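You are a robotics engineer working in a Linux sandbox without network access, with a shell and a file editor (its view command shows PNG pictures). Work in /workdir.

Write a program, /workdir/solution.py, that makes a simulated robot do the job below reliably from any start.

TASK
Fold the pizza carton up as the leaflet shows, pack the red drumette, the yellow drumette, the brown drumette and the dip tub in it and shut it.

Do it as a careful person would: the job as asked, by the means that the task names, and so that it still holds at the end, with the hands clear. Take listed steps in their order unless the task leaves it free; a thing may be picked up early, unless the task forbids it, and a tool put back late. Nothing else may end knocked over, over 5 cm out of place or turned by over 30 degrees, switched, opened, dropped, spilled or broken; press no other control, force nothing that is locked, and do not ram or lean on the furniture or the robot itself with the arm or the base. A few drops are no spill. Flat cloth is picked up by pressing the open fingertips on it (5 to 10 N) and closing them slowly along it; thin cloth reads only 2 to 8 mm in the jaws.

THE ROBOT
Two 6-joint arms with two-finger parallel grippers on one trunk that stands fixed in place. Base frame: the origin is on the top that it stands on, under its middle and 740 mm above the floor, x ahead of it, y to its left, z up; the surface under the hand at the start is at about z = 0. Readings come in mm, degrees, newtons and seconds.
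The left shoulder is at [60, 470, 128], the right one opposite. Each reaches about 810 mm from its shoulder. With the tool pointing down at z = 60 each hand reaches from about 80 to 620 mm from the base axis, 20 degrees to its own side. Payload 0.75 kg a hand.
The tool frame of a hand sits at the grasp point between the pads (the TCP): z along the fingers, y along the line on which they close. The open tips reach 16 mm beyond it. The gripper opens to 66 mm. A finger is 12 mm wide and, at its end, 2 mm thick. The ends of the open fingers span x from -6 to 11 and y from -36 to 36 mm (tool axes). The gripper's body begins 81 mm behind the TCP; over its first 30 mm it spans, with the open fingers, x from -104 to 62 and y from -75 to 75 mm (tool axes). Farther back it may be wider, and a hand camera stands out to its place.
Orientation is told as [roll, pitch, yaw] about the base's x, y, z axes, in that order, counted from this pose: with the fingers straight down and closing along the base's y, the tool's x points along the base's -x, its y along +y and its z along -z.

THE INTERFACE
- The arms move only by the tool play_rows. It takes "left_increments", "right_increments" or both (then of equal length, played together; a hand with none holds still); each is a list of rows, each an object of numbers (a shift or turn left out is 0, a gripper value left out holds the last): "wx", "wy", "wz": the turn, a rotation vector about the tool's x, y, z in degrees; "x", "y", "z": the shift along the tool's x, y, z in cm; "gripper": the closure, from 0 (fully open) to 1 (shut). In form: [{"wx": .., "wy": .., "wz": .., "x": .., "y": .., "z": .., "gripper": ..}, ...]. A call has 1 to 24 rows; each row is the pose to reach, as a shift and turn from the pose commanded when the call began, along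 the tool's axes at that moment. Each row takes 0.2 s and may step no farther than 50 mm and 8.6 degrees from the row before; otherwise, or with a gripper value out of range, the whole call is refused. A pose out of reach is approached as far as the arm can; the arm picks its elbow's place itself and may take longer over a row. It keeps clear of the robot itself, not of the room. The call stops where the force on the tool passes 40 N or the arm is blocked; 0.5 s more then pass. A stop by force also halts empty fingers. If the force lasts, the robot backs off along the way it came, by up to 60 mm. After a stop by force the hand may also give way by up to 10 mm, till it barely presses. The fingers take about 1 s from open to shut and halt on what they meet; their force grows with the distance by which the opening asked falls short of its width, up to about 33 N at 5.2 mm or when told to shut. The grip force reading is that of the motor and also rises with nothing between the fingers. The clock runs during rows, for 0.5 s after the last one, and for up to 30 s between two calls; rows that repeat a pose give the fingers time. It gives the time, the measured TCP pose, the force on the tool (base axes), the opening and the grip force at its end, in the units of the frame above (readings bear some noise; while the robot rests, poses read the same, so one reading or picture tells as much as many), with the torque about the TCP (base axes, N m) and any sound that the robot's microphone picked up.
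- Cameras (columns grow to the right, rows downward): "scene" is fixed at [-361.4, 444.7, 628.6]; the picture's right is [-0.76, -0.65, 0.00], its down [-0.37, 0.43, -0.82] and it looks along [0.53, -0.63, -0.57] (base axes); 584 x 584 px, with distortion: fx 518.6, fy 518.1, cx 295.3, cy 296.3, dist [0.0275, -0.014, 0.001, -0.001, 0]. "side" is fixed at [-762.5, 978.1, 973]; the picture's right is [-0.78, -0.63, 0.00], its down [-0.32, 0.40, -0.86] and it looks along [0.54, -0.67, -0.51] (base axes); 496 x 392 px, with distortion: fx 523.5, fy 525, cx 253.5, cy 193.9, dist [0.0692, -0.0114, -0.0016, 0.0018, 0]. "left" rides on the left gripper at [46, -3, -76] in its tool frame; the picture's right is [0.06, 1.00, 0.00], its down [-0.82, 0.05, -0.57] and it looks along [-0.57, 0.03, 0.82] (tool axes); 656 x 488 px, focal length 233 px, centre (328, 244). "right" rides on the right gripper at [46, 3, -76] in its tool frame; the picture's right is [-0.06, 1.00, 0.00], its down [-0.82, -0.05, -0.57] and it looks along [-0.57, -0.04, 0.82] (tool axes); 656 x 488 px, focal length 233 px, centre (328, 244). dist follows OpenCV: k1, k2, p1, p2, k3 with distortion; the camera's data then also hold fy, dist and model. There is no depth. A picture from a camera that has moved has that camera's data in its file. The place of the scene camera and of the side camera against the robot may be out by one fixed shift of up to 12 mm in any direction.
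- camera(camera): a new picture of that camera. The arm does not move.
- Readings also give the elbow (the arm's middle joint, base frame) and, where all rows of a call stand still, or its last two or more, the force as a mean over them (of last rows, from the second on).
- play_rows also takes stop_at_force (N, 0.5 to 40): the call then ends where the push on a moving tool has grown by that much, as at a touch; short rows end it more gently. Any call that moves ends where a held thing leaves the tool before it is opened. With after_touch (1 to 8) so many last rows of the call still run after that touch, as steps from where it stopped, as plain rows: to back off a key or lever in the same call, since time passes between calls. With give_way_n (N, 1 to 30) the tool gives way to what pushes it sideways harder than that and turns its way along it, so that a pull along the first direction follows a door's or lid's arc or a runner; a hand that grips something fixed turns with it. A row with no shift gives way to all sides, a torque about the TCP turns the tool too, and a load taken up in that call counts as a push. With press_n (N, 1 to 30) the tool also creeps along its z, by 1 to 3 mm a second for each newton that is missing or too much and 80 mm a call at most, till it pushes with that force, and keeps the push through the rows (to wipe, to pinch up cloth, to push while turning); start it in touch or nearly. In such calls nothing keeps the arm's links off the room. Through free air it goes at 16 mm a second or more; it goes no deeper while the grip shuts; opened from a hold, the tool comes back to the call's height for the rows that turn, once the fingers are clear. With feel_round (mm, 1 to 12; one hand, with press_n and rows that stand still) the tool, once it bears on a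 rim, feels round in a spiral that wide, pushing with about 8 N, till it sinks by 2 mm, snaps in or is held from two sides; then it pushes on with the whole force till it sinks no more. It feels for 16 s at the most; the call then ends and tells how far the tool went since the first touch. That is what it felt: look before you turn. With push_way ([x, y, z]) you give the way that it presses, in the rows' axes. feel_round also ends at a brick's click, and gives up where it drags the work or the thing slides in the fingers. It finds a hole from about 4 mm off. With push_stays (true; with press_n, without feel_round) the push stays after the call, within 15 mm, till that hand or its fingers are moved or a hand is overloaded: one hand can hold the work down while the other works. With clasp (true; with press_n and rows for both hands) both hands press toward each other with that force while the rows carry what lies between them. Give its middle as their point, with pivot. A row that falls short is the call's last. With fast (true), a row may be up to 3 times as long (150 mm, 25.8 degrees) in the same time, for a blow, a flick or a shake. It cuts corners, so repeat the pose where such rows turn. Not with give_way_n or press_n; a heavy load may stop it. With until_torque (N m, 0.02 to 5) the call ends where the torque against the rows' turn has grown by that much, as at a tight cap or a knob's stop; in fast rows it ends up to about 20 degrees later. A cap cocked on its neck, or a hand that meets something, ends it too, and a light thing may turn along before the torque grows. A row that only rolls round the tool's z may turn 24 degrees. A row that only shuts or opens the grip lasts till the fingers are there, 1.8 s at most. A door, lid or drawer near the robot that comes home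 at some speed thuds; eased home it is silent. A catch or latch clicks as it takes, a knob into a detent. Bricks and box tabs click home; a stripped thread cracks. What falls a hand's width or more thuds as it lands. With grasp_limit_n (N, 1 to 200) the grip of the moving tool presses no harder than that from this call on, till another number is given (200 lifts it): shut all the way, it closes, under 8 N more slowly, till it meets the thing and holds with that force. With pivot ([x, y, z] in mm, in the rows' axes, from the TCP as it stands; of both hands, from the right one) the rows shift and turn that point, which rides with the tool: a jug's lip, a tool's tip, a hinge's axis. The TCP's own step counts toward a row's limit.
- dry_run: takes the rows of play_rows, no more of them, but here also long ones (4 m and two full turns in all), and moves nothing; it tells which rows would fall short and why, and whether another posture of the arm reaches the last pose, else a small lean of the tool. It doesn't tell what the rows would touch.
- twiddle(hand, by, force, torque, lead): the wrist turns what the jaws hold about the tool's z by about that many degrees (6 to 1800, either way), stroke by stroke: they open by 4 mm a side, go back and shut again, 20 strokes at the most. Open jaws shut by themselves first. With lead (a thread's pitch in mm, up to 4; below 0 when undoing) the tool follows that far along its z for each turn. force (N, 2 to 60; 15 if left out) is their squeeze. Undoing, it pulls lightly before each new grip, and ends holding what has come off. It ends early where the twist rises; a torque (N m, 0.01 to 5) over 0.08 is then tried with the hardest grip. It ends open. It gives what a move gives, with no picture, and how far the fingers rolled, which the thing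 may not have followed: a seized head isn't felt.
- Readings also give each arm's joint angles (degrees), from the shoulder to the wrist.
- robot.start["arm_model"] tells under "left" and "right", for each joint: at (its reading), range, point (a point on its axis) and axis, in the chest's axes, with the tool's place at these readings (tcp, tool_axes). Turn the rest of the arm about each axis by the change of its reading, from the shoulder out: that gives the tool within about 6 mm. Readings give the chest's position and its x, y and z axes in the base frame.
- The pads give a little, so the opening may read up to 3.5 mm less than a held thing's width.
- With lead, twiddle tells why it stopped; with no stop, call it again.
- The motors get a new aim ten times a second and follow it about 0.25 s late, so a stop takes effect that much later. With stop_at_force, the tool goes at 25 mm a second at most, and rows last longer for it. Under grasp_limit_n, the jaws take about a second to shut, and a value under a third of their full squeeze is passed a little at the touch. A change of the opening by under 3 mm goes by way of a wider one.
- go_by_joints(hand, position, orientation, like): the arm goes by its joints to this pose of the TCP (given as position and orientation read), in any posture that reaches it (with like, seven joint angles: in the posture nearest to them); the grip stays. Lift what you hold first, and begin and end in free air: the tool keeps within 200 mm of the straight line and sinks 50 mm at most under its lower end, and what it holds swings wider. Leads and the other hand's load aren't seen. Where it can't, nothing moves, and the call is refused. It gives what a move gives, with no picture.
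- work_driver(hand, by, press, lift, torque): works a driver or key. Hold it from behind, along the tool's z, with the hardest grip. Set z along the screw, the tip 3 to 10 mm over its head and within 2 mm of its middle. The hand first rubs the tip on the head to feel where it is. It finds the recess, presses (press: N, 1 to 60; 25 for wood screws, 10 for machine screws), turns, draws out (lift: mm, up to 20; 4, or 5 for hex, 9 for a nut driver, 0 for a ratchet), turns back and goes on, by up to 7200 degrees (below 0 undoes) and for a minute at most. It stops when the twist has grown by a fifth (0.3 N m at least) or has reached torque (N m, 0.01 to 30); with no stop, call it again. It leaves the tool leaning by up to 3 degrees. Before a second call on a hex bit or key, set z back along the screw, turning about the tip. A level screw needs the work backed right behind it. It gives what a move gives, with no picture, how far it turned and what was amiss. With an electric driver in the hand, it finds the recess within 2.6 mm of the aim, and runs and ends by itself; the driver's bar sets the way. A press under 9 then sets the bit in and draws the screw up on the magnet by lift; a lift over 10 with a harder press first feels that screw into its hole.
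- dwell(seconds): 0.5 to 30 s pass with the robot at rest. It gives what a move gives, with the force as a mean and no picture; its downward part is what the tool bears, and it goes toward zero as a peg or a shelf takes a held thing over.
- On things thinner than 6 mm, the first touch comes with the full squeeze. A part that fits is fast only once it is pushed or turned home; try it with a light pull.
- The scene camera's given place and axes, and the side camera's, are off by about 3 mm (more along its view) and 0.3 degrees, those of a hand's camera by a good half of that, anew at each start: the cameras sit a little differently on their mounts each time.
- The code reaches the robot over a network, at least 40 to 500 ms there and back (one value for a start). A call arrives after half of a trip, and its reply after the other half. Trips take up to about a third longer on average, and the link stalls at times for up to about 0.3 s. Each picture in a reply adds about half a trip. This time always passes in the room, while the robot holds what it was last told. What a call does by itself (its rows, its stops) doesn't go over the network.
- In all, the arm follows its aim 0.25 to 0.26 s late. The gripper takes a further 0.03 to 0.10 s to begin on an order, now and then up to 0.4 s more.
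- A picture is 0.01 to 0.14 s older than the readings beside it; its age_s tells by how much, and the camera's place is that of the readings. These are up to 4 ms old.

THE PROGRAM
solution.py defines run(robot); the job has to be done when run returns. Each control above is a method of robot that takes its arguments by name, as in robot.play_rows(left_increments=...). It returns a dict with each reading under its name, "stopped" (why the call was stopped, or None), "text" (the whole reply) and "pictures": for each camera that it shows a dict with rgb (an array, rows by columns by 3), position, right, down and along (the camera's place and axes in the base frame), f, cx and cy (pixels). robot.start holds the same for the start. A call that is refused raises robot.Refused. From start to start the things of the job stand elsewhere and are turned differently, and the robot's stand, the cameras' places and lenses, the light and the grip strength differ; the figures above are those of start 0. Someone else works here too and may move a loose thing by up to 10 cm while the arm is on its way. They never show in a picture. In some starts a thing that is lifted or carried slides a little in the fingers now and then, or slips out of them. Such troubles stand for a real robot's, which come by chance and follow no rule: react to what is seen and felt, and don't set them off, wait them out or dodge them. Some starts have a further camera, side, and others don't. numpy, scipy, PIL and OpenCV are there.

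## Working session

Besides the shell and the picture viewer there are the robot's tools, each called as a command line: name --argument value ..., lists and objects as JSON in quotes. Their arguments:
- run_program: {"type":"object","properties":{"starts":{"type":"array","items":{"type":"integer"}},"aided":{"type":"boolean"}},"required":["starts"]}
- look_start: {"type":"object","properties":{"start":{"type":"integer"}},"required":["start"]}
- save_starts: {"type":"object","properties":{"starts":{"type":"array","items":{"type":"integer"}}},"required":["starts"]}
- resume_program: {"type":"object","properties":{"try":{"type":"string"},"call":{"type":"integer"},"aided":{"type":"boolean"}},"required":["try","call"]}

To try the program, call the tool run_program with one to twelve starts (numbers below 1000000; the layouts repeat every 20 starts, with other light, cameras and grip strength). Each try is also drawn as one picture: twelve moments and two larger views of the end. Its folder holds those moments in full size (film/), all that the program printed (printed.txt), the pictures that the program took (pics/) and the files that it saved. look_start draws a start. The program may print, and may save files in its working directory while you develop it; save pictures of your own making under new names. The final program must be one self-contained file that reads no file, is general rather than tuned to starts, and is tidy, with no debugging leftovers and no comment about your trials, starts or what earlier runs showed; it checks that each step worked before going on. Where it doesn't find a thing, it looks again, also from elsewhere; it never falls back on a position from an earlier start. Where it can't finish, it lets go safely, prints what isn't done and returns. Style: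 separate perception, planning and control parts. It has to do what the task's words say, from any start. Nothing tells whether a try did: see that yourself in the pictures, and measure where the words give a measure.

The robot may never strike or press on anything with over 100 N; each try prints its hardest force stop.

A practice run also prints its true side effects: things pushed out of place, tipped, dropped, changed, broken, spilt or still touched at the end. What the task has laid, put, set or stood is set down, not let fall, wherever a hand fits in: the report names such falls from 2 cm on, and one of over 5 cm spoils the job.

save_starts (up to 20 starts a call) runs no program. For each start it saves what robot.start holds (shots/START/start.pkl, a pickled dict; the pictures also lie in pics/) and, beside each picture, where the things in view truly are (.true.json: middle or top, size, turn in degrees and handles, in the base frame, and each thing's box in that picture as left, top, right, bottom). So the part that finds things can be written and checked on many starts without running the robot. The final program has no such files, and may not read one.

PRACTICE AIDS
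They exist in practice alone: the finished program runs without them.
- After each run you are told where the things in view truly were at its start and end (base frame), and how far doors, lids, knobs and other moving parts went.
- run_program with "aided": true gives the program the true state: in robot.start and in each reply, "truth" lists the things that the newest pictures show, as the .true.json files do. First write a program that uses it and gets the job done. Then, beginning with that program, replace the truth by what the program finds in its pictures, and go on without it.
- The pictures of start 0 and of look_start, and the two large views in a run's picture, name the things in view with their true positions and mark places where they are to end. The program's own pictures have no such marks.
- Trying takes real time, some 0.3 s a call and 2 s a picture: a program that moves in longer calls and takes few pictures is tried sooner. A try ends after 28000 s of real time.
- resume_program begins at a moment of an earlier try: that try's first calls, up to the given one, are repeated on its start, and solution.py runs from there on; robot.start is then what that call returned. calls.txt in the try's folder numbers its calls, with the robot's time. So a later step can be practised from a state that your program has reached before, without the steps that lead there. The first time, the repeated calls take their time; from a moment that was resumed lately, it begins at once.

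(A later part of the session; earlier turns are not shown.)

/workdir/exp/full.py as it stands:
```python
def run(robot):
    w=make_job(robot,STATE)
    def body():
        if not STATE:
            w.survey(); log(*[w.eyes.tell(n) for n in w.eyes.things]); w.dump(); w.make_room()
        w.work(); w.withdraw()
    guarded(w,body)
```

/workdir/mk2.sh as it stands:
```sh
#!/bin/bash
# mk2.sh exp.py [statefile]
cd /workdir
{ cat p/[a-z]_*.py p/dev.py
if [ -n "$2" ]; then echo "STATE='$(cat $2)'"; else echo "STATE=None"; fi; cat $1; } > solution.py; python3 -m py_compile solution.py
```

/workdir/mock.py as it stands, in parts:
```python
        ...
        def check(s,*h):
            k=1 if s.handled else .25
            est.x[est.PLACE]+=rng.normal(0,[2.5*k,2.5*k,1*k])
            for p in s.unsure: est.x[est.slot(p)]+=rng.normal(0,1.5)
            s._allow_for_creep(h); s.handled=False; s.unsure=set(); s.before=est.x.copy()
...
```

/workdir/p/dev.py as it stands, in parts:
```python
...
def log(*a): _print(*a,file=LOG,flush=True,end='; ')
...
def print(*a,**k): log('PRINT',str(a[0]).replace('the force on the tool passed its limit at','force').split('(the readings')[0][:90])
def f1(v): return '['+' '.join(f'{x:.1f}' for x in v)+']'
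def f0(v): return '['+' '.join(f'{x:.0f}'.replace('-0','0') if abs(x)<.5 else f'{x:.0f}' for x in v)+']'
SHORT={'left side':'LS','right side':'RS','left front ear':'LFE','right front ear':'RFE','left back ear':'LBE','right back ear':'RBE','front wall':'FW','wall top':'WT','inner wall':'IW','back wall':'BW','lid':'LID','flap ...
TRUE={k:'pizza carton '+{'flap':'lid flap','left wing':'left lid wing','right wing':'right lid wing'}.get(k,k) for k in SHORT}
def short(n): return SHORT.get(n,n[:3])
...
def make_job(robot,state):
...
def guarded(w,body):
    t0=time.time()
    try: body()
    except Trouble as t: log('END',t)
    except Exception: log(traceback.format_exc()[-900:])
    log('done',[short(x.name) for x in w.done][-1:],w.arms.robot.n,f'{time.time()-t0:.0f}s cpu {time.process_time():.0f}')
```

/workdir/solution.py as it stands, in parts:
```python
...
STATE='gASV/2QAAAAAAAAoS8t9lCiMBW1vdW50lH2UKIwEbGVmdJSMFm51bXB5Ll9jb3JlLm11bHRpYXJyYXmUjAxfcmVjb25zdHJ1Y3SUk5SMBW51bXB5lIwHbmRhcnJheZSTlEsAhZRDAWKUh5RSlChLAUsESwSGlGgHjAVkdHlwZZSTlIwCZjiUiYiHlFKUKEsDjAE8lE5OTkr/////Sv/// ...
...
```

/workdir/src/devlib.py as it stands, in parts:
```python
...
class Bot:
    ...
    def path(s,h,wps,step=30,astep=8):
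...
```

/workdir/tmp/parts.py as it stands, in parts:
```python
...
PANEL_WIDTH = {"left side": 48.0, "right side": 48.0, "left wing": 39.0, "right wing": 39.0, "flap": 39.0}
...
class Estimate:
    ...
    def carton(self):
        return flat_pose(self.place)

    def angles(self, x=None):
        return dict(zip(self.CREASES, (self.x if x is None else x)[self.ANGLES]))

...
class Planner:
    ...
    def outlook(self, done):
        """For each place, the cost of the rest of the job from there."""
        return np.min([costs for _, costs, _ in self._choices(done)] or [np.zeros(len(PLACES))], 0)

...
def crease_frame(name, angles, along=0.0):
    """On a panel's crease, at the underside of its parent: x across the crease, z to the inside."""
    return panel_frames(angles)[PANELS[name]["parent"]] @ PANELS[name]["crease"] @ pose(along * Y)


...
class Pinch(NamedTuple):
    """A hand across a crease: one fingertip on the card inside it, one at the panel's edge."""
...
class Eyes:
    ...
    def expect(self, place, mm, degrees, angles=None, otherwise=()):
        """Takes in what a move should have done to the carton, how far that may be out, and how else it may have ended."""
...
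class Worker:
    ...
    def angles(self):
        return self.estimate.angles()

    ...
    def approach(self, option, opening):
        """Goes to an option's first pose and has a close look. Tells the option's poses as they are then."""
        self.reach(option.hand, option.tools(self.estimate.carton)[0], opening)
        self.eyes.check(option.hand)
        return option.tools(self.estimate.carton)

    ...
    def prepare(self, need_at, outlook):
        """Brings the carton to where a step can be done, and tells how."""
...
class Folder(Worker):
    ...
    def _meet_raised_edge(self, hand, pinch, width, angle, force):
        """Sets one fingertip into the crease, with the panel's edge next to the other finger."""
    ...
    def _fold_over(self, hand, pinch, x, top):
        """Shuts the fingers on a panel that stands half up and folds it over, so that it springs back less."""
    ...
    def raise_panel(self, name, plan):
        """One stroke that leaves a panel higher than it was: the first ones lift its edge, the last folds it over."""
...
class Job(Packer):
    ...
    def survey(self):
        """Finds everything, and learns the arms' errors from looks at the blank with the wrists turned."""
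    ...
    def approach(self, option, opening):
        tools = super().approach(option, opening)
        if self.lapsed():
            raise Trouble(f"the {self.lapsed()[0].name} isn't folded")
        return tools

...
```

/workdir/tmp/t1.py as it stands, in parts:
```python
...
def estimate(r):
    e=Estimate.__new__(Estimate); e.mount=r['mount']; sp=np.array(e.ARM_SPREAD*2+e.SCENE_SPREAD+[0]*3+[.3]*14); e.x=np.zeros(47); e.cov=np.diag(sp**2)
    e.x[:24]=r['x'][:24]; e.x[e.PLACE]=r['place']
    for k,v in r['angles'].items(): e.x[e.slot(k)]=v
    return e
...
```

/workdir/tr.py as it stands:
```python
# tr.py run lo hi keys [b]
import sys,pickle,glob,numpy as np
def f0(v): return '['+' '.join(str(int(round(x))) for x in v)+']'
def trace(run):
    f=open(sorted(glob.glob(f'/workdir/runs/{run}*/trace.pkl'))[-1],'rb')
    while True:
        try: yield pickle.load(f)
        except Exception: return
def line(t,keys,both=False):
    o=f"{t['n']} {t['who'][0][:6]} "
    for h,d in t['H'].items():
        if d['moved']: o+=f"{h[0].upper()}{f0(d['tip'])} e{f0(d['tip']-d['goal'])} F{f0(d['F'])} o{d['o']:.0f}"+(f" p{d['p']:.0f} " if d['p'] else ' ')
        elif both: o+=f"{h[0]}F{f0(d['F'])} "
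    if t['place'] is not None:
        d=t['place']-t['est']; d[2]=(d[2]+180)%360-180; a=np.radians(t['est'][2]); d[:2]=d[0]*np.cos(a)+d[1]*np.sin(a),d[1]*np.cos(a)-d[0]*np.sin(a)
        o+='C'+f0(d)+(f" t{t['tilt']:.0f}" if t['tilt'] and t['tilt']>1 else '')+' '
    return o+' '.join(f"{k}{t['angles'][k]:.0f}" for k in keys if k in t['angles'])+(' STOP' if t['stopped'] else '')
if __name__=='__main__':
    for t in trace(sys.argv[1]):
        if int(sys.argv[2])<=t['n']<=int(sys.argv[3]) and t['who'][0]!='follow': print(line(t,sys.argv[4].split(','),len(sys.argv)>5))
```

```bash
cd /workdir && cat > exp/bb.py <<'EOF'
def run(robot):
    w=make_job(robot,STATE)
    def body():
        w.survey()
        st={x.name:x for g in w.planner.groups for x in g}['flap']
        def stroke():
            plan=w.prepare(st.need,0*w.planner.outlook([]))
            w.raise_panel('flap',plan); log(w.arms.robot.n,'true',w.arms.robot.angles()['flap'],'est',round(w.angles['flap']))
        for _ in range(5):
            if w.angles['flap']<33: stroke()
        plan=w.prepare(st.need,0*w.planner.outlook([]))
        hand,(flip,along)=plan.option.hand,plan.option.how
        w.approach(plan.option,57)
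        pinch=Pinch(w.estimate.carton@crease_frame('flap',{},along),flip)
        w._fold_over(hand,pinch,w._meet_raised_edge(hand,pinch,PANEL_WIDTH['flap'],w.angles['flap'],14)[1],124)
        w.eyes.expect(w.estimate.place,8,2,{'flap':62}); w.eyes.check(hand); log(w.arms.robot.n,'OVER true',w.arms.robot.angles()['flap'],'est',round(w.angles['flap']))
        for _ in range(3):
            if not 34<w.angles['flap']<54: stroke()
    guarded(w,body)
EOF
./mk2.sh exp/bb.py
```

```text
(no output)
```

run_program --starts '[74,71]' --aided true

```text
start 74: the program ran to its end; ended at 69 s after 27 calls; force stops 1, the hardest at 40 N; side effects: wing box is still touched; picture: runs/100_start74/film.png
truly, at the start (base frame, mm): pizza carton middle [33.0, -179.0, 2.0], turned -154.0 degrees; red drumette middle [297.0, 80.0, 18.0], turned -2.0 degrees; pizza carton inside top [34.0, -181.0, 3.0], turned -154.0 degrees; yellow drumette middle [299.0, 17.0, 19.0], turned -180.0 degrees; brown drumette middle [301.0, -44.0, 18.0], turned 6.0 degrees; dip tub middle [356.0, -217.0, 17.0], turned -150.0 degrees; pizza carton left lid wing middle [224.0, -330.0, 2.0], turned to 0.0 degrees (shut 90.0, open 0.0); pizza carton lid flap middle [172.0, -464.0, 2.0], turned to 0.0 degrees (shut 90.0, open 0.0); leaflet middle [541.0, -208.0, 133.0], turned -86.0 degrees; pizza carton lid middle [128.0, -373.0, 2.0], turned to 0.0 degrees (shut 90.0, open 0.0); pizza carton left back ear middle [185.0, -227.0, 2.0], turned to 0.0 degrees (shut 90.0, open 0.0); pizza carton back wall middle [82.0, -279.0, 2.0], turned to -0.0 degrees (shut 90.0, open 0.0); pizza carton right lid wing middle [35.0, -423.0, 2.0], turned to 0.0 degrees (shut 90.0,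 open 0.0); pizza carton left side middle [137.0, -128.0, 2.0], turned to 0.0 degrees (shut 90.0, open 0.0)
truly, at the end (base frame, mm): pizza carton middle [33.0, -173.0, 2.0], turned -154.0 degrees; red drumette middle [297.0, 80.0, 18.0], turned -2.0 degrees; pizza carton inside top [34.0, -174.0, 3.0], turned -154.0 degrees; yellow drumette middle [299.0, 17.0, 19.0], turned -180.0 degrees; brown drumette middle [301.0, -44.0, 18.0], turned 6.0 degrees; dip tub middle [356.0, -217.0, 17.0], turned -150.0 degrees; pizza carton back wall middle [82.0, -272.0, 2.0], turned to 0.2 degrees (shut 90.0, open 0.0); pizza carton left side middle [137.0, -122.0, 2.0], turned to 0.2 degrees (shut 90.0, open 0.0); pizza carton left back ear middle [186.0, -221.0, 2.0], turned to 0.4 degrees (shut 90.0, open 0.0); pizza carton right side middle [-70.0, -224.0, 2.0], turned to 0.2 degrees (shut 90.0, open 0.0); pizza carton right back ear middle [-22.0, -323.0, 2.0], turned to 0.2 degrees (shut 90.0, open 0.0); pizza carton front wall middle [-15.0, -73.0, 2.0], turned to 0.4 degrees (shut 90.0, open 0.0); pizza carton lid middle [128.0, -367.0, 2.0], turned to -0.2 degrees (shut 90.0, open 0.0); pizza carton left front ear middle [88.0, -21.0, 2.0], turned to -0.0 degrees (shut 90.0, open 0.0); pizza carton left lid wing middle [225.0, -324.0, 2.0], turned to 0.0 degrees (shut 90.0, open 0.0); pizza carton wall top middle [-27.0, -49.0, 2.0], turned to -0.0 degrees (shut 90.0, open 0.0)
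truly, parts that move: pizza carton left lid wing turns from 90 (shut) to 0 (open) degrees: 0 at the start, 0 to 0 on the way, 0 at the end; pizza carton lid flap turns from 90 (shut) to 0 (open) degrees: 0 at the start, 0 to 0 on the way, 0 at the end; pizza carton lid turns from 90 (shut) to 0 (open) degrees: 0 at the start, -0.2 to 0 on the way, -0.2 at the end; pizza carton left back ear turns from 90 (shut) to 0 (open) degrees: 0 at the start, 0 to 0.4 on the way, 0.4 at the end; pizza carton back wall turns from 90 (shut) to 0 (open) degrees: -0 at the start, -0 to 0.2 on the way, 0.2 at the end; pizza carton right lid wing turns from 90 (shut) to 0 (open) degrees: 0 at the start, 0 to 0 on the way, 0 at the end; pizza carton left side turns from 90 (shut) to 0 (open) degrees: 0 at the start, 0 to 0.2 on the way, 0.2 at the end; pizza carton right back ear turns from 90 (shut) to 0 (open) degrees: 0 at the start, 0 to 0.2 on the way, 0.2 at the end

start 71: the program ran to its end; ended at 205 s after 101 calls; force stops 0; side effects: none; picture: runs/100_start71/film.png
truly, at the start (base frame, mm): pizza carton middle [43.0, -172.0, 2.0], turned 177.0 degrees; red drumette middle [285.0, 24.0, 18.0], turned 121.0 degrees; pizza carton inside top [43.0, -174.0, 3.0], turned 177.0 degrees; yellow drumette middle [336.0, 59.0, 19.0], turned -57.0 degrees; brown drumette middle [385.0, 95.0, 18.0], turned 129.0 degrees; dip tub middle [275.0, -108.0, 17.0], turned -31.0 degrees; oblong dish middle [335.0, 59.0, 6.0], turned 125.0 degrees; leaflet middle [508.0, -286.0, 133.0], turned -84.0 degrees; pizza carton left front ear middle [165.0, -66.0, 2.0], turned to -0.0 degrees (shut 90.0, open 0.0); pizza carton left back ear middle [153.0, -289.0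, 2.0], turned to 0.0 degrees (shut 90.0, open 0.0); pizza carton left lid wing middle [137.0, -397.0, 2.0], turned to 0.0 degrees (shut 90.0, open 0.0); pizza carton left side middle [159.0, -179.0, 2.0], turned to 0.0 degrees (shut 90.0, open 0.0); pizza carton inner wall middle [52.0, -7.0, 2.0], turned to 0.0 degrees (shut 90.0, open 0.0); pizza carton wall top middle [51.0, -34.0, 2.0], turned to -0.0 degrees (shut 90.0, open 0.0); pizza carton front wall middle [49.0, -62.0, 2.0], turned to -0.0 degrees (shut 90.0, open 0.0); pizza carton lid middle [32.0, -388.0, 2.0], turned to 0.0 degrees (shut 90.0, open 0.0)
truly, at the end (base frame, mm): pizza carton middle [47.0, 59.0, 2.0], turned -175.0 degrees; red drumette middle [285.0, 24.0, 18.0], turned 121.0 degrees; pizza carton inside top [47.0, 57.0, 3.0], turned -175.0 degrees; yellow drumette middle [336.0, 59.0, 19.0], turned -57.0 degrees; brown drumette middle [385.0, 95.0, 18.0], turned 129.0 degrees; dip tub middle [275.0, -108.0, 17.0], turned -31.0 degrees; pizza carton lid flap middle [72.0, -254.0, 13.0], turned to 37.2 degrees (shut 90.0, open 0.0); pizza carton lid middle [65.0, -157.0, 2.0], turned to -0.1 degrees (shut 90.0, open 0.0); pizza carton left lid wing middle [170.0, -152.0, 2.0], turned to 0.3 degrees (shut 90.0, open 0.0); pizza carton right lid wing middle [-40.0, -169.0, 2.0], turned to 0.3 degrees (shut 90.0, open 0.0); pizza carton back wall middle [56.0, -52.0, 2.0], turned to 0.1 degrees (shut 90.0, open 0.0); pizza carton left back ear middle [171.0, -42.0, 2.0], turned to 0.2 degrees (shut 90.0, open 0.0); pizza carton right back ear middle [-59.0, -61.0, 2.0], turned to 0.0 degrees (shut 90.0, open 0.0); pizza carton left front ear middle [153.0, 180.0, 2.0], turned to 0.1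 degrees (shut 90.0, open 0.0); pizza carton left side middle [163.0, 68.0, 2.0], turned to 0.3 degrees (shut 90.0, open 0.0); pizza carton right side middle [-68.0, 49.0, 2.0], turned to 0.4 degrees (shut 90.0, open 0.0)
truly, parts that move: pizza carton left front ear turns from 90 (shut) to 0 (open) degrees: -0 at the start, -0 to 0.1 on the way, 0.1 at the end; pizza carton left back ear turns from 90 (shut) to 0 (open) degrees: 0 at the start, 0 to 0.2 on the way, 0.2 at the end; pizza carton left lid wing turns from 90 (shut) to 0 (open) degrees: 0 at the start, 0 to 0.3 on the way, 0.3 at the end; pizza carton left side turns from 90 (shut) to 0 (open) degrees: 0 at the start, 0 to 0.3 on the way, 0.3 at the end; pizza carton inner wall turns from 90 (shut) to 0 (open) degrees: 0 at the start, 0 to 0.6 on the way, 0.2 at the end; pizza carton wall top turns from 90 (shut) to 0 (open) degrees: -0 at the start, -0.4 to 0.1 on the way, -0.2 at the end; pizza carton front wall turns from 90 (shut) to 0 (open) degrees: -0 at the start, -0.2 to -0 on the way, 0 at the end; pizza carton lid turns from 90 (shut) to 0 (open) degrees: 0 at the start, -0.1 to 3.7 on the way, -0.1 at the end
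```

```bash
cd /workdir; for d in runs/100_*; do echo $d; cat $d/log.txt; echo; done
```

```text
runs/100_start71
>[45 50 176]; 37 surprise[10 -26 6]; r[1,45]; ! 41 row 8 (row 8: the arm would meet the robot's body; short by 4.0 mm and; 59 FL10; 59 true 4.9 est 10; 72 FL27; 72 true 24.6 est 27; 84 FL37; 84 true 37.3 est 37; 94 FL58; 94 OVER true 59.8 est 58; r[1,0]; 101 FL37; 101 true 37.2 est 37; done [] 101 181s cpu 28; 
runs/100_start74
>[30 -25 206]; END stopped in row 3 (right hand): the force on the tool passed its limit at 40 N (the readings are from after the stop); the commanded pose is now the measured one; done [] 27 66s cpu 25; 
```

```bash
cd /workdir && python3 tr.py 100_start74 18 30 FL; python3 tr.py 100_start71 38 60 FL,LID,BW
```

```text
22 land R[-40 50 5] e[0 0 2] F[2 2 17] o12 p5 C[0 2 0] 
23 rest_o R[-39 50 3] e[1 0 0] F[-1 -4 4] o12 p9 C[-1 3 0] 
24 bear R[-39 50 3] e[1 0 0] F[-1 -4 10] o12 p16 C[0 3 0] 
25 bear R[-39 50 3] e[1 0 0] F[-2 -2 8] o12 p19 C[0 3 0] 
26 bear R[-39 50 3] e[2 0 0] F[-1 -5 14] o12 p23 C[0 3 0] 
27 drag R[-42 44 3] e[13 26 0] F[0 -3 7] o12 p24 C[-3 -3 0]  STOP
41 land R[-46 323 3] e[-1 0 1] F[0 0 3] o45 p5 C[-1 1 0] FL0 LID0 BW0
42 land R[-46 323 3] e[-1 1 1] F[0 -1 3] o45 p9 C[-1 1 0] FL0 LID0 BW0
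43 land R[-46 323 3] e[-1 1 1] F[1 0 11] o45 p13 C[-1 1 0] FL0 LID0 BW0
44 _meet_ R[-47 309 5] e[-1 -1 3] F[1 2 1] o45 p6 C[0 -4 0] FL-0 LID0 BW-0
45 _meet_ R[-46 309 4] e[-1 -1 2] F[-1 0 8] o45 p18 C[0 -4 0] FL-0 LID0 BW-0
46 bear R[-46 309 4] e[-1 0 2] F[-1 -4 11] o44 p27 C[0 -4 0] FL-0 LID0 BW-0
47 bear R[-46 310 3] e[-1 0 1] F[-1 -5 19] o44 p36 C[0 -4 0] FL-0 LID0 BW-0
48 bear R[-46 310 3] e[-1 1 1] F[0 -6 24] o44 p40 C[-1 -3 0] FL-0 LID0 BW-0
49 _meet_ R[-46 311 3] e[0 2 1] F[-2 -5 19] o44 p40 C[-1 -3 0] FL-0 LID0 BW-0
50 bear R[-46 311 3] e[0 2 1] F[-4 -5 21] o44 p44 C[-1 -2 0] FL-0 LID0 BW-0
51 bear R[-46 311 3] e[0 2 1] F[-2 -6 25] o43 p47 C[-1 -2 0] FL-0 LID0 BW-0
52 _meet_ R[-45 312 3] e[0 2 0] F[-3 -4 26] o43 p47 C[-1 -2 0] FL-0 LID0 BW-0
53 _meet_ R[-45 312 2] e[0 2 0] F[-2 -4 26] o43 p47 C[-1 -2 0] FL-0 LID0 BW-0
54 _roll_ R[-45 313 3] e[0 4 0] F[-1 5 29] o41 p47 C[-1 -2 0] FL0 LID-0 BW-0
55 _roll_ R[-45 312 7] e[0 9 0] F[1 11 32] o41 p45 C[-1 -2 0] FL13 LID-0 BW-0
56 _roll_ R[-45 303 7] e[1 5 -4] F[0 1 5] o16 p42 C[-1 2 0] FL5 LID-0 BW0
57 _roll_ R[-46 318 78] e[-1 -4 3] F[0 -3 1] o66 C[-1 2 0] FL5 LID-0 BW0
```

```bash
cd /workdir && cat > tmp/dr.py <<'EOF'
import sys; sys.path.insert(0,'/workdir')
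from tr import *
for d in sorted(glob.glob('/workdir/runs/09[678]*/trace.pkl')+glob.glob('/workdir/runs/100*/trace.pkl')):
    run=d.split('/')[-2]; o=[]; prev=None
    for t in trace(run):
        if t['who'][0]=='drag':
            for h,x in t['H'].items():
                if x['moved']:
                    if prev['who'][0]!='drag': o.append(f"| {prev['H'][h]['p']:.0f}/{prev['H'][h]['F'][2]:.0f} >")
                    o.append(f"{x['p']:.0f}/{x['F'][2]:.0f}"+'STOP'*bool(t['stopped']))
        prev=t
    if o: print(run,*o)
EOF
python3 tmp/dr.py
```

```text
098_start63 | 6/14 > 7/11 9/10 13/16
098_start66 | 9/18 > 8/3 16/11 19/14 20/14 21/18 20/20 18/20 15/18 14/15 14/15 15/15 | 6/17 > 6/10 9/12 | 9/14 > 10/6
098_start72 | 0/16 > 0/-1 9/12 | 6/18 > 5/10 9/13
098_start73 | 9/18 > 8/19 6/15 | 5/16 > 5/7 10/19 | 8/16 > 8/15 8/9 | 9/16 > 9/14 11/14 | 6/16 > 5/9 10/10 | 3/15 > 4/3 12/18
098_start74 | 20/15 > 20/14 21/28 14/16
098_start75 | 13/14 > 14/8 19/12
098_start76 | 13/15 > 14/15 15/15 15/17 15/16
100_start71 | 30/14 > 31/19 30/17 29/16 29/15 30/17 29/15 30/16
100_start74 | 23/14 > 24/7STOP
```

```bash
cd /workdir && ./mk2.sh exp/full.py
```

```text
(no output)
```

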